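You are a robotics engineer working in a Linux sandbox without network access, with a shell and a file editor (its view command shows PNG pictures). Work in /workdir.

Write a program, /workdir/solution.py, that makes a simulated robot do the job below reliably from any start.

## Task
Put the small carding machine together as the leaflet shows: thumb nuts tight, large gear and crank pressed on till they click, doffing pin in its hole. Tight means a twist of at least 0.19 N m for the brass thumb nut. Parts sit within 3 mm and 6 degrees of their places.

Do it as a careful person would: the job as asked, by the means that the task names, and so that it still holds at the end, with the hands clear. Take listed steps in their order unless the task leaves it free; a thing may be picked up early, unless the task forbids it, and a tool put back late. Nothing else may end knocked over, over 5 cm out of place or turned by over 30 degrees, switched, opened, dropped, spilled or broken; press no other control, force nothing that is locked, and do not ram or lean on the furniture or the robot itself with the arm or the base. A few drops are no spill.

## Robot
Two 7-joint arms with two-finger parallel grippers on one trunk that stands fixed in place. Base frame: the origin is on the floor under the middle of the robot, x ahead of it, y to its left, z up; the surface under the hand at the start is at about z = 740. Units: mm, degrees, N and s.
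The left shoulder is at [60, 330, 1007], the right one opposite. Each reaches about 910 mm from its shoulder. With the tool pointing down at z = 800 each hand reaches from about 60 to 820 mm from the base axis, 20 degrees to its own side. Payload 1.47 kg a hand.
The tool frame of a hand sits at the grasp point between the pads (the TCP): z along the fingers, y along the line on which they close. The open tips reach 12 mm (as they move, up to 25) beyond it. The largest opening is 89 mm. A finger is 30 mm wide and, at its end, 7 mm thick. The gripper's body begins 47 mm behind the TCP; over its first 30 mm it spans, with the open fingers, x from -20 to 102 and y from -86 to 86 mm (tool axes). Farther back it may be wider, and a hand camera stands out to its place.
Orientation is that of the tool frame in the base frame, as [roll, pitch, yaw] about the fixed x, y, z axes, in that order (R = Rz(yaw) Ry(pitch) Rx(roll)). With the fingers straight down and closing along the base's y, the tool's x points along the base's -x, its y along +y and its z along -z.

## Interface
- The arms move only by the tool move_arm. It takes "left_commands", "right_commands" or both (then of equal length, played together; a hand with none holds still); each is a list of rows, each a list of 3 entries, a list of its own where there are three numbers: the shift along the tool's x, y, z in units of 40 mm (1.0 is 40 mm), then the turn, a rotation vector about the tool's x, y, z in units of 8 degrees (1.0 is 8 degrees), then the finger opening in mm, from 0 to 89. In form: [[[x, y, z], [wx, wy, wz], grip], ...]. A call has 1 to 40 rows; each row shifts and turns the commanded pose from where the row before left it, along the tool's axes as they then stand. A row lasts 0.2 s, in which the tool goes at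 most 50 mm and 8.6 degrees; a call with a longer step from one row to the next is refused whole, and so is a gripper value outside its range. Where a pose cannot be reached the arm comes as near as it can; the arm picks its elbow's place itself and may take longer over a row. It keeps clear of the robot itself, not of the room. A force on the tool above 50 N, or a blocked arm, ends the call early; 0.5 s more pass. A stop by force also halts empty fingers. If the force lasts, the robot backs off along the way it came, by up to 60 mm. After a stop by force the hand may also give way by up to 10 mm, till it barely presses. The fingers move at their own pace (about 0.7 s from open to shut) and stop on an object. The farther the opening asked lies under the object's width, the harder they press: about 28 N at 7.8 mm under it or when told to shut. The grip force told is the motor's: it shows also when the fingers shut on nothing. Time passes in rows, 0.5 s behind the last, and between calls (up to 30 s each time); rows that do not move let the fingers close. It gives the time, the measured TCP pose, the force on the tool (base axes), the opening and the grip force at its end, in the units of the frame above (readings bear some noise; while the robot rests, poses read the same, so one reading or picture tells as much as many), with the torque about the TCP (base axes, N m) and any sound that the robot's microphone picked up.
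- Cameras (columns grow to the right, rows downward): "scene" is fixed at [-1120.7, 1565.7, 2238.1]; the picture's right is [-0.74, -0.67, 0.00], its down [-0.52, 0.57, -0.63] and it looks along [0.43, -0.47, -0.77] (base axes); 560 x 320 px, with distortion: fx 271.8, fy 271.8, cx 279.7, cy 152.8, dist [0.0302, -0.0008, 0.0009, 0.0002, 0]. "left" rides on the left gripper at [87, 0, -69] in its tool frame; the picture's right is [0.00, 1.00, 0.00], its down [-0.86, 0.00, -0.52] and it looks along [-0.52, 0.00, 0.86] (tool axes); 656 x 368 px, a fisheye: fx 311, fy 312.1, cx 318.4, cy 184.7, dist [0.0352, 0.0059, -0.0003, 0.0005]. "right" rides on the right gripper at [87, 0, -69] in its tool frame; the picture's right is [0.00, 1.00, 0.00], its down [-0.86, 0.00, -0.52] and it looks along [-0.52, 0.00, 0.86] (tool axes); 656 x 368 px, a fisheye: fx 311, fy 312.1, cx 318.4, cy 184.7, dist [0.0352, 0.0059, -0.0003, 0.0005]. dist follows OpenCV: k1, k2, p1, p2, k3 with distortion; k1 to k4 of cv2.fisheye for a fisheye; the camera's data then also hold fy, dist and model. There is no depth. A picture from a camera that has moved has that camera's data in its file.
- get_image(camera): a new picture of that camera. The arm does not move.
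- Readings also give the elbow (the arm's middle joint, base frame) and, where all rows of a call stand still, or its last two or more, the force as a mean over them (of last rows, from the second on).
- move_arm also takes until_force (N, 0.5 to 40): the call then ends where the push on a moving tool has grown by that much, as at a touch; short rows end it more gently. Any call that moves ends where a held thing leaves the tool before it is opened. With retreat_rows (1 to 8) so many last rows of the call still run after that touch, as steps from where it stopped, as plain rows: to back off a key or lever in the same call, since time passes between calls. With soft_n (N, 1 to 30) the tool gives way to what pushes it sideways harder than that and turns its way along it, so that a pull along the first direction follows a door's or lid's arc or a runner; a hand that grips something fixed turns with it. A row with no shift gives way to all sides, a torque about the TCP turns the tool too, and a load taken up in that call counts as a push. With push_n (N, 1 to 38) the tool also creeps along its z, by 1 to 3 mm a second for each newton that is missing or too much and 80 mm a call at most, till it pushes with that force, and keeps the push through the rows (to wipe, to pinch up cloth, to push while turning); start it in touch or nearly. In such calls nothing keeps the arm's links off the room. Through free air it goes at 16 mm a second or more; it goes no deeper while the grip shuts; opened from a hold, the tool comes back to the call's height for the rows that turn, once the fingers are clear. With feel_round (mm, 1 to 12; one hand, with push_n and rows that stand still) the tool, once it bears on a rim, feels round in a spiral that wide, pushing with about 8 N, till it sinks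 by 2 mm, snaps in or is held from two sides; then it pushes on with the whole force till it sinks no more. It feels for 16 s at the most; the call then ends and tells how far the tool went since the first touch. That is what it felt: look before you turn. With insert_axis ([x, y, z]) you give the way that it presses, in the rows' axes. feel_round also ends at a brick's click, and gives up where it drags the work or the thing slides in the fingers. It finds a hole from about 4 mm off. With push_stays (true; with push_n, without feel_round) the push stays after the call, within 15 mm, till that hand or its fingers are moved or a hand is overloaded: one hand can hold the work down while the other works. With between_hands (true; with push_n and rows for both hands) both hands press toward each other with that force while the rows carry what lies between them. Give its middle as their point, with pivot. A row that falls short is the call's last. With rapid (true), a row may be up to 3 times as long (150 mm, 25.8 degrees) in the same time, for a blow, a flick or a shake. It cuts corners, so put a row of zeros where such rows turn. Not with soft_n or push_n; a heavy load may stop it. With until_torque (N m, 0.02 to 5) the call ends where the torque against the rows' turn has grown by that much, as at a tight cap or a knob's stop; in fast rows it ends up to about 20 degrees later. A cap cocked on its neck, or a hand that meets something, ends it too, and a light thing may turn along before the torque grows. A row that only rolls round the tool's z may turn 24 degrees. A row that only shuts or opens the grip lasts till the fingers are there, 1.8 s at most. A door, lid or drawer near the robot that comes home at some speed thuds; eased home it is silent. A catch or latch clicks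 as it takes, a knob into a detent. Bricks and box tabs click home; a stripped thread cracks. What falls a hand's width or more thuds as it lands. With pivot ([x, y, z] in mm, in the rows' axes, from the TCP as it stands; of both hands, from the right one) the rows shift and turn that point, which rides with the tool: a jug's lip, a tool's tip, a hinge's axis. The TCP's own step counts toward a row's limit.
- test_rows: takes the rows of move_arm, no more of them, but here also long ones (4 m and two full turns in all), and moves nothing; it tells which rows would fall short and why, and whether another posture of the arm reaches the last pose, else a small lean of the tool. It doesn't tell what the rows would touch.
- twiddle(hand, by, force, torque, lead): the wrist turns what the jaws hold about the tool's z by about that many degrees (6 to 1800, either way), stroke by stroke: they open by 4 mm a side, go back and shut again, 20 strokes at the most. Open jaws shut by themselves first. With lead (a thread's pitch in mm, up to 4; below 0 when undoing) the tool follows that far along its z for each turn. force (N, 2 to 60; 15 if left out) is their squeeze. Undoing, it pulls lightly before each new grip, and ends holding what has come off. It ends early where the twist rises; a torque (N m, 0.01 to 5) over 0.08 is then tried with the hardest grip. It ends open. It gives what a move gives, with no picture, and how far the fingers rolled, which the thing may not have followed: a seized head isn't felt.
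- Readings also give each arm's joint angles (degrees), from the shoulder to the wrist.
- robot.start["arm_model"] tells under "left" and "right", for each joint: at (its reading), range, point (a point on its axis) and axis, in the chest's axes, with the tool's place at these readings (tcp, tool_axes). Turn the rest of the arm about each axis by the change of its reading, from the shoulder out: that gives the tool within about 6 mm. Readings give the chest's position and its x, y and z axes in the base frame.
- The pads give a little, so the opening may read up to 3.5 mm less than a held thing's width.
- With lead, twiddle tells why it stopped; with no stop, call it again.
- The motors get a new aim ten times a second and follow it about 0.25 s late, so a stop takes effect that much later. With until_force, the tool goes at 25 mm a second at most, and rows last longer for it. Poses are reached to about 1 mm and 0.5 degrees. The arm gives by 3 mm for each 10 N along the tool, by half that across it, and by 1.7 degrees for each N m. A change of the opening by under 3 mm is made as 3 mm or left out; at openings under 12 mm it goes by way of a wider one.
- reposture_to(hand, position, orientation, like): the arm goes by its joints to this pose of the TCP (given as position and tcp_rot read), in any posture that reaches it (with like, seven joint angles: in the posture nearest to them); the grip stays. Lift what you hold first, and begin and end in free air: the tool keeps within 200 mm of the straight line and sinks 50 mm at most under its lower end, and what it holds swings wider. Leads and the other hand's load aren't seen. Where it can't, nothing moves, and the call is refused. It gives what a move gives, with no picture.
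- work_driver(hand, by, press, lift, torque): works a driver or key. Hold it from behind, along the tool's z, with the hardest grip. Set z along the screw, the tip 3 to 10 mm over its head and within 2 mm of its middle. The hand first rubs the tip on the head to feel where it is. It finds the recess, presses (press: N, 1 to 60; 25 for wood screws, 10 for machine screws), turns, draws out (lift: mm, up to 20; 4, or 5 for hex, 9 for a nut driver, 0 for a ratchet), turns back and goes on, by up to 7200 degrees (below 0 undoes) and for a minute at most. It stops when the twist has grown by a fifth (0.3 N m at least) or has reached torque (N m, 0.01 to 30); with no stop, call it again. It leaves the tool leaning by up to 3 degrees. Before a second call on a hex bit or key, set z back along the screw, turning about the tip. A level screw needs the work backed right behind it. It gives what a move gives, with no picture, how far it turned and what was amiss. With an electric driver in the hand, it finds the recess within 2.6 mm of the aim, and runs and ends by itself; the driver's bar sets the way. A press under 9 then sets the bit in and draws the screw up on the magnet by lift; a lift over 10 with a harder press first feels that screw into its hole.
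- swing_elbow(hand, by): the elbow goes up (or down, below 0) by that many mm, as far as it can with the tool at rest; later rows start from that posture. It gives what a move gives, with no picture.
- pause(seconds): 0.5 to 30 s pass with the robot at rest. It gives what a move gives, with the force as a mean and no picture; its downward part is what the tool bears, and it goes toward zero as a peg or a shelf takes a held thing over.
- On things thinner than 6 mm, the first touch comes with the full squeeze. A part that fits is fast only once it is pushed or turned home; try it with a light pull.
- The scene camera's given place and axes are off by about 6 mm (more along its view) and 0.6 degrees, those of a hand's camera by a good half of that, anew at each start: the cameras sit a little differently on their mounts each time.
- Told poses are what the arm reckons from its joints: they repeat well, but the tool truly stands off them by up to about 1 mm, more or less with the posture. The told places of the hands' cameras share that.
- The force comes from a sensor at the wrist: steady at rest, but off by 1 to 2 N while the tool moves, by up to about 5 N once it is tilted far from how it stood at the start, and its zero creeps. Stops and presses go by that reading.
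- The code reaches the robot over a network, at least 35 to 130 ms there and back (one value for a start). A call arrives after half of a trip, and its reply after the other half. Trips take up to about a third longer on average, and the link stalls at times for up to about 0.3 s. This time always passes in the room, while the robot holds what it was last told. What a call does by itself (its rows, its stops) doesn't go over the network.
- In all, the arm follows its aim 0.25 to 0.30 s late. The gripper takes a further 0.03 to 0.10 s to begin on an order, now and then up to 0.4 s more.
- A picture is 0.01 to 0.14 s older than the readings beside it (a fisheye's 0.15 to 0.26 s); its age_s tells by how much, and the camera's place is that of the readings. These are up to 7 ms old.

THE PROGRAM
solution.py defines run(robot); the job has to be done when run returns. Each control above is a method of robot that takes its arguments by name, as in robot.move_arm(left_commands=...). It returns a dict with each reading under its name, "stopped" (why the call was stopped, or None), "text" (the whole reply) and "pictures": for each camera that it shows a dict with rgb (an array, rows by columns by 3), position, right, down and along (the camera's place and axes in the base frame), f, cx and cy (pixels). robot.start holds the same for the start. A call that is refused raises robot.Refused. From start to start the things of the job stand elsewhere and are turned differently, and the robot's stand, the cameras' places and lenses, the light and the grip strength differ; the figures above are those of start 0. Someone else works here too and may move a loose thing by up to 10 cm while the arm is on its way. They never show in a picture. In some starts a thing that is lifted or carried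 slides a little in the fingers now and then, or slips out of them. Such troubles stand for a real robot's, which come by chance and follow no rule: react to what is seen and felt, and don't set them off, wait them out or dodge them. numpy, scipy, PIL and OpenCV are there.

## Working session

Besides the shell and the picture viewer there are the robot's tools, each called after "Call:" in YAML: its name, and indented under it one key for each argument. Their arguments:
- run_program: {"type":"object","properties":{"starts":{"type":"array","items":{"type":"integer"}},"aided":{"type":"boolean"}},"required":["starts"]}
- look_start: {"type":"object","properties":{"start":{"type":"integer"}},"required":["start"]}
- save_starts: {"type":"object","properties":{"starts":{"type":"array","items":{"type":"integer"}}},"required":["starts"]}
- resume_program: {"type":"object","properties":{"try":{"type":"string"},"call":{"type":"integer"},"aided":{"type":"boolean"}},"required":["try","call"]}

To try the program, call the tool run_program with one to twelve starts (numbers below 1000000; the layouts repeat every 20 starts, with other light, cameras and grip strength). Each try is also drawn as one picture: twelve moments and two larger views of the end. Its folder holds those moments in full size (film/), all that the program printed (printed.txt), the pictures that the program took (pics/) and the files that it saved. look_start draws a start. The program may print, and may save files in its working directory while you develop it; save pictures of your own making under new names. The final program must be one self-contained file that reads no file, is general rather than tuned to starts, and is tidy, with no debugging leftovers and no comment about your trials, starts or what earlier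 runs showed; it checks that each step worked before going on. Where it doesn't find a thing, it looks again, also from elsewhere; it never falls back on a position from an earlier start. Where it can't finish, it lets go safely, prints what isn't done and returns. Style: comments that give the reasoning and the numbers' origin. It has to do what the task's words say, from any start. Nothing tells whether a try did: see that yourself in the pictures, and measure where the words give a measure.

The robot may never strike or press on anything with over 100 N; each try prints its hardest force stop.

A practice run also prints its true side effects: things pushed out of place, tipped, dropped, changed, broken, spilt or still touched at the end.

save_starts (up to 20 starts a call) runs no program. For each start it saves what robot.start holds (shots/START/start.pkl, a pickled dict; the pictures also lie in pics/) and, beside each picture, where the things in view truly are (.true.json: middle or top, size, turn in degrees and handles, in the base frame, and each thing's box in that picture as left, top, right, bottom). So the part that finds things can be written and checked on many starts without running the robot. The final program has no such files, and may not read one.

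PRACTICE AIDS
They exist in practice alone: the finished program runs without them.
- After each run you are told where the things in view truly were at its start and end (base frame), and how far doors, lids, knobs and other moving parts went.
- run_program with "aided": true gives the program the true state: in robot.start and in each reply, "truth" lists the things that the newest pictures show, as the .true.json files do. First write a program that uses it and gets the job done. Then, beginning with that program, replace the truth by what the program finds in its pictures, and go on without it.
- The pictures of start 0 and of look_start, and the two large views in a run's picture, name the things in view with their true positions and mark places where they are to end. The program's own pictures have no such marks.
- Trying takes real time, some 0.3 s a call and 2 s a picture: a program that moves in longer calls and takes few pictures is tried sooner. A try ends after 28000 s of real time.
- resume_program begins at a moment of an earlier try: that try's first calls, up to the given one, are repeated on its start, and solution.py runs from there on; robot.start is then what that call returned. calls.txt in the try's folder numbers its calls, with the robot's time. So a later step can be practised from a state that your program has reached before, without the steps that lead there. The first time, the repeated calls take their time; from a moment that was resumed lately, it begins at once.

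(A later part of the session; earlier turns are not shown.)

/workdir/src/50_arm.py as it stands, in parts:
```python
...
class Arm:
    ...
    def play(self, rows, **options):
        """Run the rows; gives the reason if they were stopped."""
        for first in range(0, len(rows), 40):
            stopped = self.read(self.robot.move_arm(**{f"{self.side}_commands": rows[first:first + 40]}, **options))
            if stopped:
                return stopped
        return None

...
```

Call:
run_program:
  starts: [212,216,209,219,217,205,200,201,203,206,210,204]

```text
start 212: the program ran to its end; ended at 1591 s after 1002 calls; force stops 0; side effects: kate core orange tipped; kate core purple tipped; mini drum on the floor; kate core purple was pushed out of place; kate core orange was pushed out of place; picture: runs/030_start212/film.png
truly, at the start (base frame, mm): carder frame middle [576.0, -98.0, 792.0], turned 18.0 degrees; bronze bearing block middle [552.0, 220.0, 757.0], turned -90.0 degrees; bronze bearing block middle [510.0, 130.0, 757.0], turned 162.0 degrees; bronze bearing block middle [497.0, 220.0, 757.0], turned -90.0 degrees; bronze bearing block middle [452.0, 115.0, 757.0], turned -90.0 degrees; white feed pan middle [691.0, 144.0, 767.0], turned -90.0 degrees; small toothed roller middle [667.0, -398.0, 767.0], turned -91.0 degrees; large toothed drum middle [658.0, -523.0, 800.0], turned -91.0 degrees; dark cap rail middle [612.0, 319.0, 759.0], turned 0.0 degrees; black brush post middle [572.0, 180.0, 795.0], turned -90.0 degrees; dark cap rail middle [612.0, 275.0, 759.0], turned 0.0 degrees; black brush post middle [572.0, 144.0, 795.0], turned -90.0 degrees; small orange gear middle [523.0, -546.0, 755.0], turned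 -91.0 degrees; small packing brush middle [669.0, 229.0, 760.0], turned -90.0 degrees; red doffing pin middle [574.0, 106.0, 805.0], turned -90.0 degrees; brass thumb nut middle [432.0, 359.0, 752.0], turned 164.0 degrees
truly, at the end (base frame, mm): carder frame middle [555.0, -47.0, 792.0], turned 16.0 degrees; bronze bearing block middle [629.0, -90.0, 813.0], turned 15.0 degrees; bronze bearing block middle [520.0, 7.0, 813.0], turned -164.0 degrees; bronze bearing block middle [553.0, -111.0, 813.0], turned 15.0 degrees; bronze bearing block middle [596.0, 28.0, 813.0], turned 15.0 degrees; white feed pan middle [461.0, -74.0, 811.0], turned 16.0 degrees; small toothed roller middle [667.0, -397.0, 767.0], turned -91.0 degrees; large toothed drum middle [872.0, -458.0, 112.0], turned -178.0 degrees; dark cap rail middle [612.0, 319.0, 759.0], turned 0.0 degrees; black brush post middle [572.0, 180.0, 795.0], turned -90.0 degrees; dark cap rail middle [612.0, 275.0, 759.0], turned 0.0 degrees; black brush post middle [572.0, 144.0, 795.0], turned -90.0 degrees; small orange gear middle [540.0, -567.0, 755.0], turned -111.0 degrees; small packing brush middle [669.0, 229.0, 760.0], turned -90.0 degrees; red doffing pin middle [574.0, 106.0, 805.0], turned -90.0 degrees; brass thumb nut middle [432.0, 359.0, 752.0], turned 164.0 degrees
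Trying again, as the drum has left the fingers.
Trying again, as the right arm did not get through: out of reach.
Trying again, as the right arm did not get through: stopped in row 4 (right hand): the held thing left the tool; the commanded pose is now the measured one.
Trying again, as no drum was found.
Trying again, as no drum was found.
Trying again, as no drum was found.
Trying again, as no drum was found.
Stopped, as no drum was found. Not done: drum, roller, rail, rail, nut, nut, nut, nut, small gear, large gear, crank, post, post, brush, pin.

start 216: the program ran to its end; ended at 2615 s after 1265 calls; force stops 0; side effects: none; picture: runs/030_start216/film.png
truly, at the start (base frame, mm): carder frame middle [590.0, -104.0, 792.0], turned -120.0 degrees; bronze bearing block middle [565.0, 235.0, 757.0], turned -89.0 degrees; bronze bearing block middle [528.0, 150.0, 757.0], turned 84.0 degrees; bronze bearing block middle [510.0, 234.0, 757.0], turned -89.0 degrees; bronze bearing block middle [467.0, 128.0, 757.0], turned -89.0 degrees; white feed pan middle [705.0, 161.0, 767.0], turned -89.0 degrees; small toothed roller middle [685.0, -390.0, 767.0], turned -85.0 degrees; large toothed drum middle [688.0, -515.0, 800.0], turned -85.0 degrees; dark cap rail middle [624.0, 334.0, 759.0], turned 1.0 degrees; black brush post middle [586.0, 195.0, 795.0], turned -89.0 degrees; dark cap rail middle [625.0, 290.0, 759.0], turned 1.0 degrees; black brush post middle [586.0, 159.0, 795.0], turned -89.0 degrees; small orange gear middle [543.0, -517.0, 755.0], turned -114.0 degrees; small packing brush middle [682.0, 245.0, 760.0], turned -89.0 degrees; red doffing pin middle [589.0, 121.0, 805.0], turned -89.0 degrees; brass thumb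 nut middle [462.0, 344.0, 755.0], turned 96.0 degrees
truly, at the end (base frame, mm): carder frame middle [549.0, -3.0, 792.0], turned -4.0 degrees; bronze bearing block middle [534.0, 59.0, 813.0], turned -4.0 degrees; bronze bearing block middle [613.0, 54.0, 813.0], turned -4.0 degrees; bronze bearing block middle [525.0, -63.0, 813.0], turned 176.0 degrees; white feed pan middle [451.0, 3.0, 811.0], turned -4.0 degrees; small toothed roller middle [529.0, -9.0, 818.0], turned -4.0 degrees; large toothed drum middle [608.0, -22.0, 818.0], turned -4.0 degrees; dark cap rail middle [565.0, -66.0, 830.0], turned -4.0 degrees; black brush post middle [613.0, 54.0, 861.0], turned 100.0 degrees; dark cap rail middle [573.0, 57.0, 830.0], turned -4.0 degrees; black brush post middle [604.0, -68.0, 861.0], turned -83.0 degrees; small orange gear middle [603.0, -90.0, 818.0], turned 176.0 degrees; small packing brush middle [609.0, -7.0, 887.0], turned 176.0 degrees; red doffing pin middle [410.0, 68.0, 828.0], turned -96.0 degrees; brass thumb nut middle [446.0, -57.0, 845.0], turned 27.0 degrees; brass thumb nut middle [684.0, -73.0, 845.0], turned -102.0 degrees
Trying again, as the nut is not where it was.
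The carding machine is put together.

start 209: the program ran to its end; ended at 2610 s after 1223 calls; force stops 0; side effects: none; picture: runs/030_start209/film.png
truly, at the start (base frame, mm): carder frame middle [604.0, -133.0, 792.0], turned -24.0 degrees; bronze bearing block middle [552.0, 220.0, 757.0], turned -90.0 degrees; bronze bearing block middle [508.0, 126.0, 757.0], turned 162.0 degrees; bronze bearing block middle [497.0, 220.0, 757.0], turned -90.0 degrees; bronze bearing block middle [451.0, 145.0, 757.0], turned -173.0 degrees; white feed pan middle [691.0, 144.0, 767.0], turned -90.0 degrees; small toothed roller middle [660.0, -405.0, 767.0], turned -90.0 degrees; large toothed drum middle [652.0, -530.0, 800.0], turned -90.0 degrees; dark cap rail middle [612.0, 319.0, 759.0], turned 0.0 degrees; black brush post middle [572.0, 180.0, 795.0], turned -90.0 degrees; dark cap rail middle [612.0, 275.0, 759.0], turned 0.0 degrees; black brush post middle [572.0, 144.0, 795.0], turned -90.0 degrees; small orange gear middle [507.0, -544.0, 755.0], turned 53.0 degrees; small packing brush middle [669.0, 229.0, 760.0], turned -90.0 degrees; red doffing pin middle [574.0, 106.0, 805.0], turned -90.0 degrees; brass thumb nut middle [444.0, 317.0, 755.0], turned -90.0 degrees
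truly, at the end (base frame, mm): carder frame middle [555.0, -1.0, 792.0], turned -3.0 degrees; bronze bearing block middle [539.0, 61.0, 813.0], turned 177.0 degrees; bronze bearing block middle [532.0, -62.0, 813.0], turned -3.0 degrees; bronze bearing block middle [618.0, 57.0, 813.0], turned 177.0 degrees; white feed pan middle [457.0, 3.0, 811.0], turned -3.0 degrees; small toothed roller middle [535.0, -8.0, 818.0], turned -4.0 degrees; large toothed drum middle [614.0, -19.0, 818.0], turned -4.0 degrees; dark cap rail middle [578.0, 58.0, 830.0], turned -3.0 degrees; black brush post middle [618.0, 56.0, 861.0], turned -94.0 degrees; dark cap rail middle [571.0, -64.0, 830.0], turned -3.0 degrees; black brush post middle [611.0, -66.0, 861.0], turned -93.0 degrees; small orange gear middle [609.0, -88.0, 818.0], turned -4.0 degrees; small packing brush middle [615.0, -5.0, 887.0], turned 177.0 degrees; red doffing pin middle [415.0, 67.0, 828.0], turned -94.0 degrees; brass thumb nut middle [459.0, 65.0, 845.0], turned 60.0 degrees; brass thumb nut middle [452.0, -57.0, 845.0], turned 2.0 degrees
Trying again, as the nut is not where it was.
The carding machine is put together.

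start 219: the program ran to its end; ended at 2624 s after 1277 calls; force stops 0; side effects: none; picture: runs/030_start219/film.png
truly, at the start (base frame, mm): carder frame middle [461.0, 130.0, 792.0], turned -161.0 degrees; bronze bearing block middle [391.0, 441.0, 757.0], turned -84.0 degrees; bronze bearing block middle [352.0, 377.0, 757.0], turned -84.0 degrees; bronze bearing block middle [336.0, 436.0, 757.0], turned -84.0 degrees; bronze bearing block middle [302.0, 327.0, 757.0], turned -84.0 degrees; white feed pan middle [537.0, 379.0, 767.0], turned -84.0 degrees; small toothed roller middle [530.0, -186.0, 767.0], turned -101.0 degrees; large toothed drum middle [499.0, -307.0, 800.0], turned -101.0 degrees; dark cap rail middle [441.0, 546.0, 759.0], turned 6.0 degrees; black brush post middle [415.0, 404.0, 795.0], turned -84.0 degrees; dark cap rail middle [445.0, 502.0, 759.0], turned 6.0 degrees; black brush post middle [418.0, 368.0, 795.0], turned -84.0 degrees; small orange gear middle [362.0, -307.0, 755.0], turned -101.0 degrees; small packing brush middle [506.0, 462.0, 760.0], turned -84.0 degrees; red doffing pin middle [424.0, 330.0, 805.0], turned -84.0 degrees; brass thumb nut middle [382.0, 336.0, 755.0], turned 13.0 degrees
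truly, at the end (base frame, mm): carder frame middle [464.0, 141.0, 792.0], turned 7.0 degrees; bronze bearing block middle [439.0, 199.0, 813.0], turned -173.0 degrees; bronze bearing block middle [517.0, 209.0, 813.0], turned -173.0 degrees; bronze bearing block middle [452.0, 78.0, 813.0], turned -174.0 degrees; white feed pan middle [367.0, 129.0, 811.0], turned 7.0 degrees; small toothed roller middle [446.0, 131.0, 818.0], turned 6.0 degrees; large toothed drum middle [525.0, 133.0, 818.0], turned 6.0 degrees; dark cap rail middle [477.0, 204.0, 830.0], turned 7.0 degrees; black brush post middle [531.0, 87.0, 861.0], turned 103.0 degrees; dark cap rail middle [492.0, 83.0, 830.0], turned 7.0 degrees; black brush post middle [516.0, 208.0, 861.0], turned -78.0 degrees; small orange gear middle [533.0, 65.0, 818.0], turned 6.0 degrees; small packing brush middle [524.0, 148.0, 887.0], turned -174.0 degrees; red doffing pin middle [315.0, 185.0, 828.0], turned -70.0 degrees; brass thumb nut middle [610.0, 96.0, 845.0], turned 9.0 degrees; brass thumb nut middle [373.0, 69.0, 845.0], turned 74.0 degrees
Trying again, as the frame did not get through: stopped in row 14 (right hand): the held thing left the tool; the commanded pose is now the measured one.
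Trying again, as the right arm did not get through: stopped (right hand): the held thing left the tool; the commanded pose is now the measured one.
Trying again, as the pin did not go in.
The carding machine is put together.

start 217: the program ran to its end; ended at 2513 s after 1243 calls; force stops 0; side effects: none; picture: runs/030_start217/film.png
truly, at the start (base frame, mm): carder frame middle [514.0, 83.0, 792.0], turned 10.0 degrees; bronze bearing block middle [452.0, 420.0, 757.0], turned -90.0 degrees; bronze bearing block middle [407.0, 332.0, 757.0], turned -165.0 degrees; bronze bearing block middle [397.0, 420.0, 757.0], turned -90.0 degrees; bronze bearing block middle [352.0, 315.0, 757.0], turned -90.0 degrees; white feed pan middle [591.0, 344.0, 767.0], turned -90.0 degrees; small toothed roller middle [596.0, -185.0, 767.0], turned -92.0 degrees; large toothed drum middle [584.0, -310.0, 800.0], turned -92.0 degrees; dark cap rail middle [561.0, 553.0, 757.0], turned 14.0 degrees; black brush post middle [472.0, 380.0, 795.0], turned -90.0 degrees; dark cap rail middle [512.0, 475.0, 759.0], turned 0.0 degrees; black brush post middle [472.0, 344.0, 795.0], turned -90.0 degrees; small orange gear middle [448.0, -330.0, 755.0], turned -92.0 degrees; small packing brush middle [569.0, 429.0, 760.0], turned -90.0 degrees; red doffing pin middle [474.0, 306.0, 805.0], turned -90.0 degrees; brass thumb nut middle [344.0, 517.0, 755.0], turned -90.0 degrees
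truly, at the end (base frame, mm): carder frame middle [508.0, 106.0, 792.0], turned -4.0 degrees; bronze bearing block middle [572.0, 162.0, 813.0], turned 175.0 degrees; bronze bearing block middle [485.0, 46.0, 813.0], turned 176.0 degrees; bronze bearing block middle [494.0, 168.0, 813.0], turned 176.0 degrees; white feed pan middle [410.0, 112.0, 811.0], turned -4.0 degrees; small toothed roller middle [489.0, 100.0, 818.0], turned -4.0 degrees; large toothed drum middle [566.0, 86.0, 818.0], turned -4.0 degrees; dark cap rail middle [523.0, 43.0, 830.0], turned -4.0 degrees; black brush post middle [572.0, 162.0, 861.0], turned -113.0 degrees; dark cap rail middle [533.0, 165.0, 830.0], turned -4.0 degrees; black brush post middle [563.0, 40.0, 861.0], turned 109.0 degrees; small orange gear middle [561.0, 17.0, 818.0], turned -5.0 degrees; small packing brush middle [568.0, 102.0, 887.0], turned 176.0 degrees; red doffing pin middle [370.0, 176.0, 828.0], turned 100.0 degrees; brass thumb nut middle [414.0, 174.0, 845.0], turned 149.0 degrees; brass thumb nut middle [652.0, 156.0, 845.0], turned -62.0 degrees
Trying again, as the left arm did not get through: stopped (left hand): the held thing left the tool; the commanded pose is now the measured one.
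The carding machine is put together.

start 205: the program ran to its end; ended at 2658 s after 1253 calls; force stops 0; side effects: none; picture: runs/030_start205/film.png
truly, at the start (base frame, mm): carder frame middle [527.0, 84.0, 792.0], turned -89.0 degrees; bronze bearing block middle [407.0, 312.0, 757.0], turned 23.0 degrees; bronze bearing block middle [407.0, 360.0, 757.0], turned -90.0 degrees; bronze bearing block middle [397.0, 420.0, 757.0], turned -90.0 degrees; bronze bearing block middle [355.0, 357.0, 757.0], turned 9.0 degrees; white feed pan middle [591.0, 344.0, 767.0], turned -90.0 degrees; small toothed roller middle [558.0, -180.0, 767.0], turned -79.0 degrees; large toothed drum middle [574.0, -305.0, 800.0], turned -79.0 degrees; dark cap rail middle [524.0, 528.0, 759.0], turned -6.0 degrees; black brush post middle [472.0, 380.0, 795.0], turned -90.0 degrees; dark cap rail middle [512.0, 475.0, 759.0], turned 0.0 degrees; black brush post middle [472.0, 344.0, 795.0], turned -90.0 degrees; small orange gear middle [447.0, -354.0, 755.0], turned -79.0 degrees; small packing brush middle [569.0, 429.0, 760.0], turned -90.0 degrees; red doffing pin middle [474.0, 306.0, 805.0], turned -90.0 degrees; brass thumb nut middle [437.0, 418.0, 755.0], turned 87.0 degrees
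truly, at the end (base frame, mm): carder frame middle [528.0, 153.0, 792.0], turned -4.0 degrees; bronze bearing block middle [593.0, 210.0, 813.0], turned -4.0 degrees; bronze bearing block middle [505.0, 93.0, 813.0], turned 176.0 degrees; bronze bearing block middle [514.0, 216.0, 813.0], turned 176.0 degrees; white feed pan middle [431.0, 159.0, 811.0], turned -4.0 degrees; small toothed roller middle [509.0, 147.0, 818.0], turned -4.0 degrees; large toothed drum middle [587.0, 134.0, 818.0], turned -4.0 degrees; dark cap rail middle [545.0, 91.0, 830.0], turned -4.0 degrees; black brush post middle [585.0, 88.0, 861.0], turned 102.0 degrees; dark cap rail middle [553.0, 213.0, 830.0], turned -4.0 degrees; black brush post middle [593.0, 210.0, 861.0], turned 100.0 degrees; small orange gear middle [582.0, 66.0, 818.0], turned -4.0 degrees; small packing brush middle [589.0, 149.0, 887.0], turned 176.0 degrees; red doffing pin middle [390.0, 224.0, 828.0], turned -2.0 degrees; brass thumb nut middle [425.0, 99.0, 845.0], turned 74.0 degrees; brass thumb nut middle [672.0, 204.0, 845.0], turned 154.0 degrees
Trying again, as the pin did not go in.
The carding machine is put together.

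start 200: the program ran to its end; ended at 2422 s after 1152 calls; force stops 0; side effects: none; picture: runs/030_start200/film.png
truly, at the start (base frame, mm): carder frame middle [530.0, -68.0, 792.0], turned -17.0 degrees; bronze bearing block middle [461.0, 321.0, 757.0], turned -90.0 degrees; bronze bearing block middle [416.0, 260.0, 757.0], turned -90.0 degrees; bronze bearing block middle [406.0, 320.0, 757.0], turned -90.0 degrees; bronze bearing block middle [362.0, 215.0, 757.0], turned -90.0 degrees; white feed pan middle [601.0, 245.0, 767.0], turned -90.0 degrees; small toothed roller middle [541.0, -279.0, 767.0], turned -80.0 degrees; large toothed drum middle [555.0, -404.0, 800.0], turned -80.0 degrees; dark cap rail middle [521.0, 420.0, 759.0], turned 0.0 degrees; black brush post middle [481.0, 281.0, 795.0], turned -90.0 degrees; dark cap rail middle [521.0, 376.0, 759.0], turned 0.0 degrees; black brush post middle [482.0, 245.0, 795.0], turned -90.0 degrees; small orange gear middle [431.0, -433.0, 755.0], turned 179.0 degrees; small packing brush middle [578.0, 330.0, 760.0], turned -90.0 degrees; red doffing pin middle [483.0, 207.0, 805.0], turned -90.0 degrees; brass thumb nut middle [353.0, 417.0, 755.0], turned -90.0 degrees
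truly, at the end (base frame, mm): carder frame middle [490.0, 68.0, 792.0], turned 0.0 degrees; bronze bearing block middle [550.0, 6.0, 813.0], turned 180.0 degrees; bronze bearing block middle [471.0, 129.0, 813.0], turned 0.0 degrees; bronze bearing block middle [471.0, 6.0, 813.0], turned 180.0 degrees; white feed pan middle [392.0, 66.0, 811.0], turned 0.0 degrees; small toothed roller middle [471.0, 61.0, 818.0], turned 0.0 degrees; large toothed drum middle [550.0, 53.0, 818.0], turned 0.0 degrees; dark cap rail middle [510.0, 129.0, 830.0], turned 0.0 degrees; black brush post middle [550.0, 129.0, 861.0], turned -90.0 degrees; dark cap rail middle [510.0, 7.0, 830.0], turned 0.0 degrees; black brush post middle [550.0, 7.0, 861.0], turned -89.0 degrees; small orange gear middle [549.0, -16.0, 818.0], turned 180.0 degrees; small packing brush middle [550.0, 68.0, 887.0], turned 180.0 degrees; red doffing pin middle [347.0, 128.0, 828.0], turned 105.0 degrees; brass thumb nut middle [630.0, 129.0, 845.0], turned 64.0 degrees; brass thumb nut middle [391.0, 6.0, 845.0], turned -91.0 degrees
Trying again, as the block is not where it was.
The carding machine is put together.

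start 201: the program ran to its end; ended at 2894 s after 1351 calls; force stops 0; side effects: none; picture: runs/030_start201/film.png
truly, at the start (base frame, mm): carder frame middle [516.0, 101.0, 792.0], turned 49.0 degrees; bronze bearing block middle [502.0, 420.0, 757.0], turned -90.0 degrees; bronze bearing block middle [465.0, 337.0, 757.0], turned -144.0 degrees; bronze bearing block middle [447.0, 420.0, 757.0], turned -90.0 degrees; bronze bearing block middle [402.0, 315.0, 757.0], turned -90.0 degrees; white feed pan middle [641.0, 344.0, 767.0], turned -90.0 degrees; small toothed roller middle [618.0, -210.0, 767.0], turned -96.0 degrees; large toothed drum middle [598.0, -333.0, 800.0], turned -96.0 degrees; dark cap rail middle [562.0, 519.0, 759.0], turned 0.0 degrees; black brush post middle [522.0, 380.0, 795.0], turned -90.0 degrees; dark cap rail middle [562.0, 475.0, 759.0], turned 0.0 degrees; black brush post middle [522.0, 344.0, 795.0], turned -90.0 degrees; small orange gear middle [473.0, -302.0, 755.0], turned 178.0 degrees; small packing brush middle [619.0, 429.0, 760.0], turned -90.0 degrees; red doffing pin middle [524.0, 306.0, 805.0], turned -90.0 degrees; brass thumb nut middle [403.0, 558.0, 751.0], turned -174.0 degrees
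truly, at the end (base frame, mm): carder frame middle [528.0, 149.0, 792.0], turned -3.0 degrees; bronze bearing block middle [584.0, 85.0, 813.0], turned 177.0 degrees; bronze bearing block middle [505.0, 89.0, 813.0], turned 177.0 degrees; white feed pan middle [430.0, 155.0, 811.0], turned -3.0 degrees; small toothed roller middle [508.0, 143.0, 818.0], turned -4.0 degrees; large toothed drum middle [587.0, 131.0, 818.0], turned -3.0 degrees; dark cap rail middle [552.0, 210.0, 830.0], turned -3.0 degrees; black brush post middle [584.0, 85.0, 861.0], turned 88.0 degrees; dark cap rail middle [544.0, 87.0, 830.0], turned -3.0 degrees; black brush post middle [591.0, 207.0, 861.0], turned -94.0 degrees; small orange gear middle [583.0, 63.0, 818.0], turned 177.0 degrees; small packing brush middle [588.0, 146.0, 887.0], turned 177.0 degrees; red doffing pin middle [388.0, 218.0, 828.0], turned -49.0 degrees; brass thumb nut middle [664.0, 81.0, 845.0], turned 99.0 degrees; brass thumb nut middle [426.0, 94.0, 845.0], turned 154.0 degrees; brass thumb nut middle [671.0, 203.0, 845.0], turned -103.0 degrees
Trying again, as the block did not go in.
Trying again, as the pin did not go in.
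Trying again, as the pin has left the fingers.
The carding machine is put together.

start 203: the program ran to its end; ended at 2724 s after 1208 calls; force stops 0; side effects: none; picture: runs/030_start203/film.png
truly, at the start (base frame, mm): carder frame middle [434.0, 1.0, 792.0], turned -162.0 degrees; bronze bearing block middle [402.0, 320.0, 757.0], turned -90.0 degrees; bronze bearing block middle [382.0, 272.0, 757.0], turned 22.0 degrees; bronze bearing block middle [347.0, 320.0, 757.0], turned -90.0 degrees; bronze bearing block middle [302.0, 215.0, 757.0], turned -90.0 degrees; white feed pan middle [541.0, 244.0, 767.0], turned -90.0 degrees; small toothed roller middle [521.0, -218.0, 767.0], turned -93.0 degrees; large toothed drum middle [507.0, -342.0, 800.0], turned -93.0 degrees; dark cap rail middle [534.0, 455.0, 746.0], turned 0.0 degrees; black brush post middle [422.0, 280.0, 795.0], turned -90.0 degrees; dark cap rail middle [528.0, 386.0, 758.0], turned 7.0 degrees; black brush post middle [422.0, 244.0, 795.0], turned -90.0 degrees; small orange gear middle [371.0, -360.0, 755.0], turned -93.0 degrees; small packing brush middle [519.0, 329.0, 760.0], turned -90.0 degrees; red doffing pin middle [424.0, 206.0, 805.0], turned -90.0 degrees; brass thumb nut middle [278.0, 416.0, 755.0], turned -107.0 degrees
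truly, at the end (base frame, mm): 
Trying again, as the fingers met something on their way to the rail.
Trying again, as the brush has left the fingers.
Trying again, as the left arm did not get through: stopped (left hand): the held thing left the tool; the commanded pose is now the measured one.
Trying again, as no way was found to grip the brush.
Trying again, as no way was found to grip the brush.
Trying again, as no way was found to grip the brush.
Trying again, as no way was found to grip the brush.
Stopped, as no way was found to grip the brush. Not done: brush, pin.

start 206: the program ran to its end; ended at 2370 s after 1188 calls; force stops 0; side effects: none; picture: runs/030_start206/film.png
truly, at the start (base frame, mm): carder frame middle [495.0, -63.0, 792.0], turned -179.0 degrees; bronze bearing block middle [453.0, 284.0, 757.0], turned -91.0 degrees; bronze bearing block middle [434.0, 201.0, 757.0], turned 78.0 degrees; bronze bearing block middle [402.0, 258.0, 757.0], turned -50.0 degrees; bronze bearing block middle [351.0, 181.0, 757.0], turned -91.0 degrees; white feed pan middle [591.0, 205.0, 767.0], turned -91.0 degrees; small toothed roller middle [581.0, -335.0, 767.0], turned -107.0 degrees; large toothed drum middle [538.0, -453.0, 800.0], turned -107.0 degrees; dark cap rail middle [584.0, 376.0, 758.0], turned 179.0 degrees; black brush post middle [472.0, 243.0, 795.0], turned -91.0 degrees; dark cap rail middle [515.0, 337.0, 759.0], turned -1.0 degrees; black brush post middle [472.0, 207.0, 795.0], turned -91.0 degrees; small orange gear middle [384.0, -450.0, 755.0], turned 89.0 degrees; small packing brush middle [570.0, 290.0, 760.0], turned -91.0 degrees; red doffing pin middle [473.0, 169.0, 805.0], turned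 -91.0 degrees; brass thumb nut middle [347.0, 383.0, 755.0], turned -91.0 degrees
truly, at the end (base frame, mm): carder frame middle [473.0, 32.0, 792.0], turned 8.0 degrees; bronze bearing block middle [447.0, 90.0, 813.0], turned 8.0 degrees; bronze bearing block middle [462.0, -32.0, 813.0], turned -172.0 degrees; bronze bearing block middle [525.0, 101.0, 813.0], turned -172.0 degrees; white feed pan middle [377.0, 17.0, 811.0], turned 8.0 degrees; small toothed roller middle [455.0, 22.0, 818.0], turned 7.0 degrees; large toothed drum middle [534.0, 25.0, 818.0], turned 7.0 degrees; dark cap rail middle [501.0, -27.0, 830.0], turned -172.0 degrees; black brush post middle [525.0, 99.0, 861.0], turned 97.0 degrees; dark cap rail middle [486.0, 94.0, 830.0], turned 8.0 degrees; black brush post middle [541.0, -21.0, 861.0], turned -82.0 degrees; small orange gear middle [543.0, -43.0, 818.0], turned 9.0 degrees; small packing brush middle [533.0, 39.0, 887.0], turned -172.0 degrees; red doffing pin middle [323.0, 72.0, 828.0], turned -83.0 degrees; brass thumb nut middle [367.0, 79.0, 845.0], turned 99.0 degrees; brass thumb nut middle [604.0, 111.0, 845.0], turned -154.0 degrees
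The carding machine is put together.

start 210: the program ran to its end; ended at 2666 s after 1293 calls; force stops 0; side effects: none; picture: runs/030_start210/film.png
truly, at the start (base frame, mm): carder frame middle [506.0, -7.0, 792.0], turned -170.0 degrees; bronze bearing block middle [452.0, 370.0, 757.0], turned -90.0 degrees; bronze bearing block middle [407.0, 310.0, 757.0], turned -90.0 degrees; bronze bearing block middle [397.0, 370.0, 757.0], turned -90.0 degrees; bronze bearing block middle [352.0, 265.0, 757.0], turned -90.0 degrees; white feed pan middle [591.0, 294.0, 767.0], turned -90.0 degrees; small toothed roller middle [577.0, -258.0, 767.0], turned -95.0 degrees; large toothed drum middle [559.0, -381.0, 800.0], turned -95.0 degrees; dark cap rail middle [534.0, 457.0, 759.0], turned 20.0 degrees; black brush post middle [472.0, 330.0, 795.0], turned -90.0 degrees; dark cap rail middle [280.0, 268.0, 746.0], turned 91.0 degrees; black brush post middle [472.0, 294.0, 795.0], turned -90.0 degrees; small orange gear middle [416.0, -350.0, 755.0], turned 87.0 degrees; small packing brush middle [569.0, 379.0, 760.0], turned -90.0 degrees; red doffing pin middle [474.0, 256.0, 805.0], turned -90.0 degrees; brass thumb nut middle [325.0, 509.0, 751.0], turned 42.0 degrees
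truly, at the end (base frame, mm): carder frame middle [489.0, 77.0, 792.0], turned 1.0 degrees; bronze bearing block middle [469.0, 137.0, 813.0], turned -179.0 degrees; bronze bearing block middle [548.0, 140.0, 813.0], turned -179.0 degrees; bronze bearing block middle [471.0, 15.0, 813.0], turned 1.0 degrees; white feed pan middle [391.0, 74.0, 811.0], turned 2.0 degrees; small toothed roller middle [470.0, 69.0, 818.0], turned 1.0 degrees; large toothed drum middle [549.0, 64.0, 818.0], turned 1.0 degrees; dark cap rail middle [510.0, 17.0, 830.0], turned 1.0 degrees; black brush post middle [550.0, 18.0, 861.0], turned 106.0 degrees; dark cap rail middle [508.0, 139.0, 830.0], turned 1.0 degrees; black brush post middle [548.0, 140.0, 861.0], turned 107.0 degrees; small orange gear middle [550.0, -5.0, 818.0], turned -179.0 degrees; small packing brush middle [549.0, 78.0, 887.0], turned -179.0 degrees; red doffing pin middle [344.0, 135.0, 828.0], turned 16.0 degrees; brass thumb nut middle [630.0, 20.0, 845.0], turned 112.0 degrees; brass thumb nut middle [391.0, 14.0, 845.0], turned 148.0 degrees
Trying again, as the pan is not where it was.
The carding machine is put together.

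start 204: the program ran to its end; ended at 2342 s after 1135 calls; force stops 0; side effects: none; picture: runs/030_start204/film.png
truly, at the start (base frame, mm): carder frame middle [533.0, -184.0, 792.0], turned 7.0 degrees; bronze bearing block middle [528.0, 218.0, 757.0], turned -169.0 degrees; bronze bearing block middle [497.0, 103.0, 757.0], turned -31.0 degrees; bronze bearing block middle [476.0, 197.0, 757.0], turned -86.0 degrees; bronze bearing block middle [477.0, 154.0, 757.0], turned -180.0 degrees; white feed pan middle [675.0, 134.0, 767.0], turned -86.0 degrees; small toothed roller middle [643.0, -434.0, 767.0], turned -94.0 degrees; large toothed drum middle [626.0, -558.0, 800.0], turned -94.0 degrees; dark cap rail middle [584.0, 304.0, 759.0], turned 4.0 degrees; black brush post middle [553.0, 162.0, 795.0], turned -86.0 degrees; dark cap rail middle [605.0, 271.0, 759.0], turned -177.0 degrees; black brush post middle [556.0, 126.0, 795.0], turned -86.0 degrees; small orange gear middle [490.0, -572.0, 755.0], turned -94.0 degrees; small packing brush middle [647.0, 218.0, 760.0], turned -86.0 degrees; red doffing pin middle [560.0, 89.0, 805.0], turned -86.0 degrees; brass thumb nut middle [399.0, 296.0, 755.0], turned 45.0 degrees
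truly, at the end (base frame, mm): carder frame middle [517.0, -71.0, 792.0], turned -8.0 degrees; bronze bearing block middle [489.0, -129.0, 813.0], turned 172.0 degrees; bronze bearing block middle [507.0, -8.0, 813.0], turned -8.0 degrees; bronze bearing block middle [585.0, -19.0, 813.0], turned 172.0 degrees; white feed pan middle [420.0, -58.0, 811.0], turned -8.0 degrees; small toothed roller middle [496.0, -77.0, 818.0], turned -8.0 degrees; large toothed drum middle [575.0, -94.0, 818.0], turned -8.0 degrees; dark cap rail middle [546.0, -13.0, 830.0], turned -8.0 degrees; black brush post middle [586.0, -19.0, 861.0], turned -95.0 degrees; dark cap rail middle [529.0, -134.0, 830.0], turned 172.0 degrees; black brush post middle [568.0, -140.0, 861.0], turned -82.0 degrees; small orange gear middle [566.0, -162.0, 818.0], turned -9.0 degrees; small packing brush middle [577.0, -79.0, 887.0], turned 172.0 degrees; red doffing pin middle [384.0, 9.0, 828.0], turned -94.0 degrees; brass thumb nut middle [411.0, -118.0, 845.0], turned 20.0 degrees; brass thumb nut middle [427.0, 3.0, 845.0], turned -104.0 degrees
The carding machine is put together.
```

View /workdir/runs/030_start212/film.png

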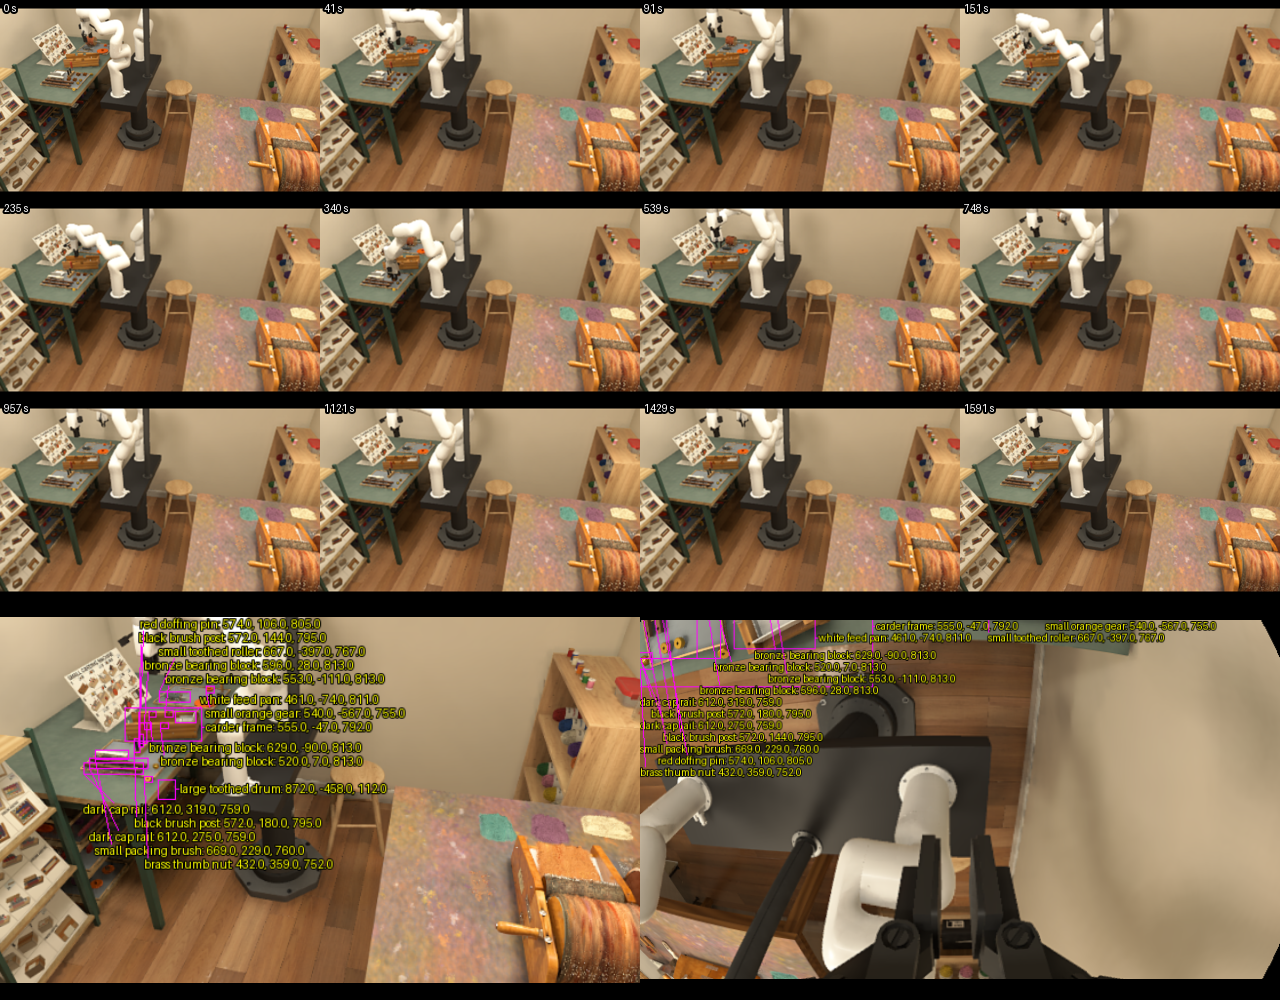

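View /workdir/runs/030_start203/film.png

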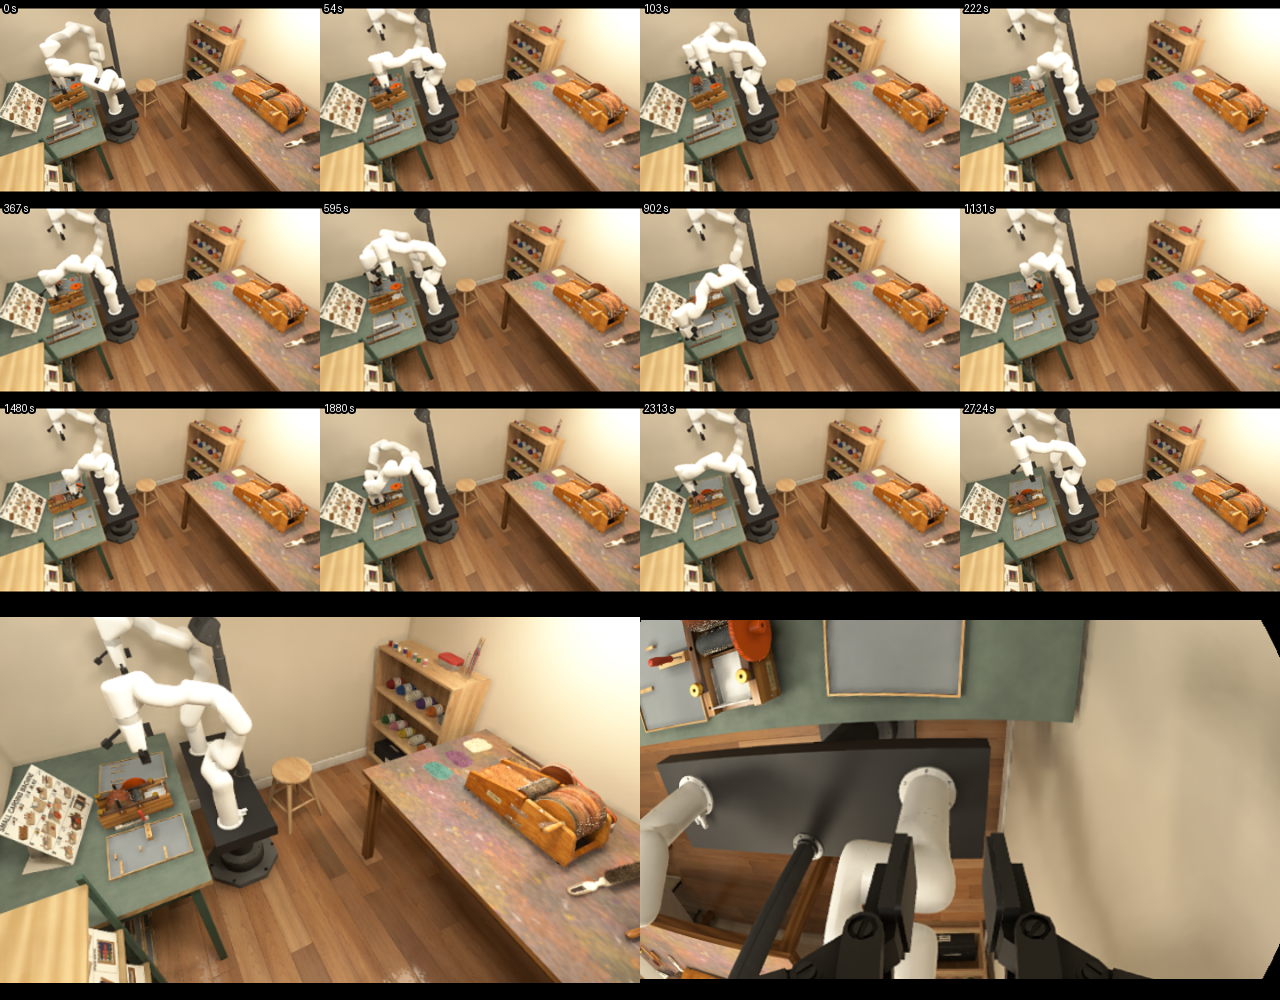

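```bash
cd /workdir; cp solution.py tmp/final_030.py; ls runs/030_start212 runs/030_start212/pics | head -30; head -5 runs/030_start212/calls.txt | cut -c1-300
```

```text
runs/030_start212:
calls.txt
film
film.png
pics
printed.txt
solution.py

runs/030_start212/pics:
000_left.json
000_left.png
000_right.json
000_right.png
000_scene.json
000_scene.png
006_left.json
006_left.png
010_left.json
010_left.png
013_left.json
013_left.png
017_left.json
017_left.png
020_left.json
020_left.png
025_right.json
025_right.png
029_right.json
029_right.png
032_right.json
1 3.6 s reposture_to
2 7.6 s reposture_to
3 10.8 s reposture_to
4 11.8 s pause
5 11.9 s get_image
```

```bash
cd /workdir; ls runs/030_start203/pics/*.png | tail -42 | xargs -n1 basename | tr '\n' ' '; echo; ls runs/030_start212/pics/*.png | xargs -n1 basename | tr '\n' ' ' | cut -c1000-2200; echo; cat runs/030_start203/pics/$(ls runs/030_start203/pics | grep json | tail -1)
cat > dev/m.py <<'E'
import sys,glob,cv2,numpy as np,os
d=glob.glob(f'/workdir/runs/{sys.argv[1]}*')[0]; C=int(os.environ.get('C',2)); Zm=float(os.environ.get('Z',1))
ims=[]
for n in sys.argv[2:]:
    f=sorted(glob.glob(f'{d}/pics/{int(n):03d}_*.png'))[0]; im=cv2.resize(cv2.imread(f),None,fx=Zm,fy=Zm,interpolation=cv2.INTER_AREA); cv2.putText(im,n,(5,20),0,.7,(0,255,255),2); ims.append(im)
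while len(ims)%C: ims.append(0*ims[0])
cv2.imwrite('/workdir/tmp/a.png',np.vstack([np.hstack(ims[k:k+C]) for k in range(0,len(ims),C)]))
E
```

```text
713_left.png 726_left.png 729_left.png 733_left.png 736_left.png 739_left.png 742_left.png 745_left.png 754_left.png 766_left.png 769_left.png 773_left.png 776_left.png 781_left.png 784_left.png 787_left.png 800_left.png 813_left.png 816_left.png 821_left.png 824_left.png 838_right.png 841_right.png 848_right.png 851_right.png 854_right.png 873_right.png 897_right.png 900_right.png 903_right.png 906_right.png 912_right.png 915_right.png 918_right.png 939_right.png 970_right.png 973_right.png 976_right.png 979_right.png 985_right.png 988_right.png 992_right.png 
 338_left.png 341_left.png 353_left.png 364_left.png 367_left.png 372_left.png 375_left.png 389_right.png 392_right.png 400_right.png 403_right.png 412_right.png 431_right.png 434_right.png 440_right.png 443_right.png 446_right.png 452_right.png 455_right.png 467_right.png 533_right.png 536_right.png 542_right.png 546_right.png 550_right.png 562_left.png 565_left.png 568_left.png 571_left.png 574_left.png 582_left.png 586_left.png 591_left.png 595_left.png 599_left.png 602_left.png 613_right.png 616_right.png 619_right.png 623_right.png 626_right.png 633_right.png 636_right.png 642_right.png 646_right.png 650_right.png 653_right.png 665_left.png 668_left.png 671_left.png 674_left.png 677_left.png 685_left.png 688_left.png 694_left.png 698_left.png 701_left.png 704_left.png 715_right.png 718_right.png 721_right.png 724_right.png 727_right.png 734_right.png 738_right.png 743_right.png 747_right.png 751_right.png 754_right.png 766_left.png 769_left.png 772_left.png 775_left.png 778_left.png 786_left.png 789_left.png 794_left.png 798_left.png 802_left.png 805_left.png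 817_right.png 820_right.png 823_right.png 826_right.png 829_right.png 836_right.png 839_right.png 845_right.png 849_righ

{"position": [374.6, -238.1, 866.2], "right": [0.7986, -0.6019, 0.003], "down": [-0.42, -0.5536, 0.7191], "along": [-0.4311, -0.5756, -0.6949], "f": 311.0, "cx": 318.4, "cy": 184.7, "fy": 312.1, "dist": [0.0352, 0.0059, -0.0003, 0.0005], "model": "fisheye", "age_s": 0.208}
```

```bash
cd /workdir; ls runs/030_start203/pics/1???_*.png | xargs -n1 basename | sed 's/_left.png//' | tr '\n' ' '; echo; sed -n '1085,1150p' runs/030_start203/calls.txt | tr '\n' ';' | cut -c1-2000; echo;  sed -n '400,535p' runs/030_start212/calls.txt | sed 's/move_arm/m/;s/reposture_to/R/;s/ s / /' | tr '\n' ';'
```

```text
1013_right.png 1036_right.png 1039_right.png 1042_right.png 1045_right.png 1057 1060 1064 1068 1071 1081 1092 1095 1099 1102 1107 1110 1113 1122 1130 1133 1137 1140 1144 1147 1150 1161 1164 1168 1171 1174 1177 1180 1183 1196 1200 1203 1206 1209 1212 1215 1219 1222 1225 1228 1233 1236 1239 1242 1246 1249 1252 1255 1259 1262 1265 1268 
1085 2330.5 s move_arm;1086 2330.5 s get_image;1087 2331.9 s move_arm;1088 2333.8 s move_arm;1089 2335.2 s move_arm;1090 2336.9 s move_arm;1091 2338.1 s move_arm;1092 2340.9 s move_arm;1093 2342.5 s reposture_to;1094 2343.8 s reposture_to;1095 2345.3 s reposture_to;1096 2346.3 s move_arm;1097 2346.4 s get_image;1098 2350.6 s reposture_to;1099 2351.6 s move_arm;1100 2351.7 s get_image;1101 2353.8 s reposture_to;1102 2354.9 s reposture_to;1103 2356.6 s move_arm;1104 2356.7 s get_image;1105 2359.5 s reposture_to;1106 2360.5 s move_arm;1107 2360.6 s get_image;1108 2363.4 s reposture_to;1109 2364.4 s move_arm;1110 2364.4 s get_image;1111 2396.5 s reposture_to;1112 2398.5 s move_arm;1113 2398.5 s get_image;1114 2400.7 s reposture_to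;1115 2401.7 s move_arm;1116 2401.8 s get_image;1117 2425.2 s reposture_to;1118 2426.7 s move_arm;1119 2426.7 s get_image;1120 2428.0 s move_arm;1121 2429.9 s move_arm;1122 2431.3 s move_arm;1123 2434.5 s move_arm;1124 2436.6 s move_arm;1125 2438.2 s reposture_to;1126 2439.4 s move_arm;1127 2442.2 s move_arm;1128 2443.6 s reposture_to;1129 2444.9 s reposture_to;1130 2446.7 s move_arm;1131 2446.8 s get_image;1132 2449.4 s reposture_to;1133 2451.8 s reposture_to;1134 2452.8 s move_arm;1135 2452.8 s get_image;1136 2454.9 s reposture_to;1137 2456.6 s move_arm;1138 2456.7 s get_image;1139 2459.5 s reposture_to;1140 2460.5 s move_arm;1141 2460.6 s get_image;1142 2463.4 s reposture_to;1143 2464.4 s move_arm;1144 2464.4 s get_image;1145 2497.3 s reposture_to;1146 2498.3 s move_arm;1147 2498.4 s get_image;1148 2499.9 s reposture_to;1149 2501.7 s move_arm;1150 2501.8 s get_image;

400 625.3 R;401 626.2 m;402 626.3 get_image;403 638.2 m;404 639.6 R;405 641.0 R;406 642.0 m;407 642.1 get_image;408 644.3 R;409 645.2 m;410 645.3 get_image;411 657.0 m;412 658.1 R;413 659.4 R;414 660.5 R;415 661.6 R;416 662.9 R;417 664.1 R;418 665.4 R;419 666.5 R;420 667.5 R;421 668.5 m;422 668.5 get_image;423 669.8 m;424 671.8 m;425 673.2 m;426 676.4 m;427 678.4 m;428 679.2 R;429 680.6 m;430 681.4 R;431 682.8 m;432 683.7 R;433 687.7 m;434 688.6 R;435 691.0 m;436 691.7 R;437 693.9 m;438 694.7 R;439 696.5 m;440 697.7 R;441 699.3 m;442 701.1 R;443 702.5 m;444 703.4 R;445 704.4 m;446 706.0 R;447 706.9 m;448 708.1 R;449 709.7 m;450 710.5 R;451 713.1 m;452 714.1 R;453 716.9 m;454 718.0 R;455 721.2 m;456 722.2 m;457 723.0 m;458 723.8 m;459 724.6 m;460 727.2 m;461 729.4 m;462 730.4 R;463 732.8 m;464 733.6 R;465 735.6 m;466 736.4 R;467 738.2 m;468 739.0 R;469 741.0 m;470 741.8 R;471 743.6 m;472 744.9 R;473 747.8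 m;474 748.6 R;475 749.8 m;476 751.0 m;477 753.5 m;478 755.5 R;479 756.6 R;480 757.9 R;481 758.9 R;482 761.5 m;483 761.5 get_image;484 765.7 R;485 766.7 m;486 766.8 get_image;487 768.9 R;488 770.7 R;489 772.7 R;490 774.0 R;491 775.0 m;492 775.1 get_image;493 777.0 R;494 778.7 R;495 779.6 m;496 779.7 get_image;497 781.6 R;498 783.3 R;499 784.2 m;500 784.3 get_image;501 796.6 R;502 797.9 R;503 799.2 R;504 800.4 R;505 801.4 m;506 803.2 R;507 804.1 R;508 806.6 m;509 809.9 R;510 810.9 pause;511 811.0 get_image;512 813.0 R;513 814.1 pause;514 814.1 get_image;515 816.3 R;516 817.4 pause;517 817.4 get_image;518 819.8 R;519 820.8 pause;520 820.9 get_image;521 822.7 R;522 823.7 pause;523 823.8 get_image;524 827.3 R;525 828.8 R;526 830.0 R;527 831.9 R;528 833.0 R;529 834.2 R;530 836.7 m;531 836.8 get_image;532 841.0 R;533 842.0 m;534 842.0 get_image;535 843.8 R;
```

```bash
cd /workdir; C=3 Z=0.75 python3 dev/m.py 030_start203 1107 1110 1113 1122 1130 1140 1144 1147 1150 1161 1164 1180 1183 1196 1200; cp tmp/a.png tmp/b.png;  C=3 Z=0.75 python3 dev/m.py 030_start212 400 403 412 431 434 440 443 446 452 455 467 533
```

```text
(no output)
```

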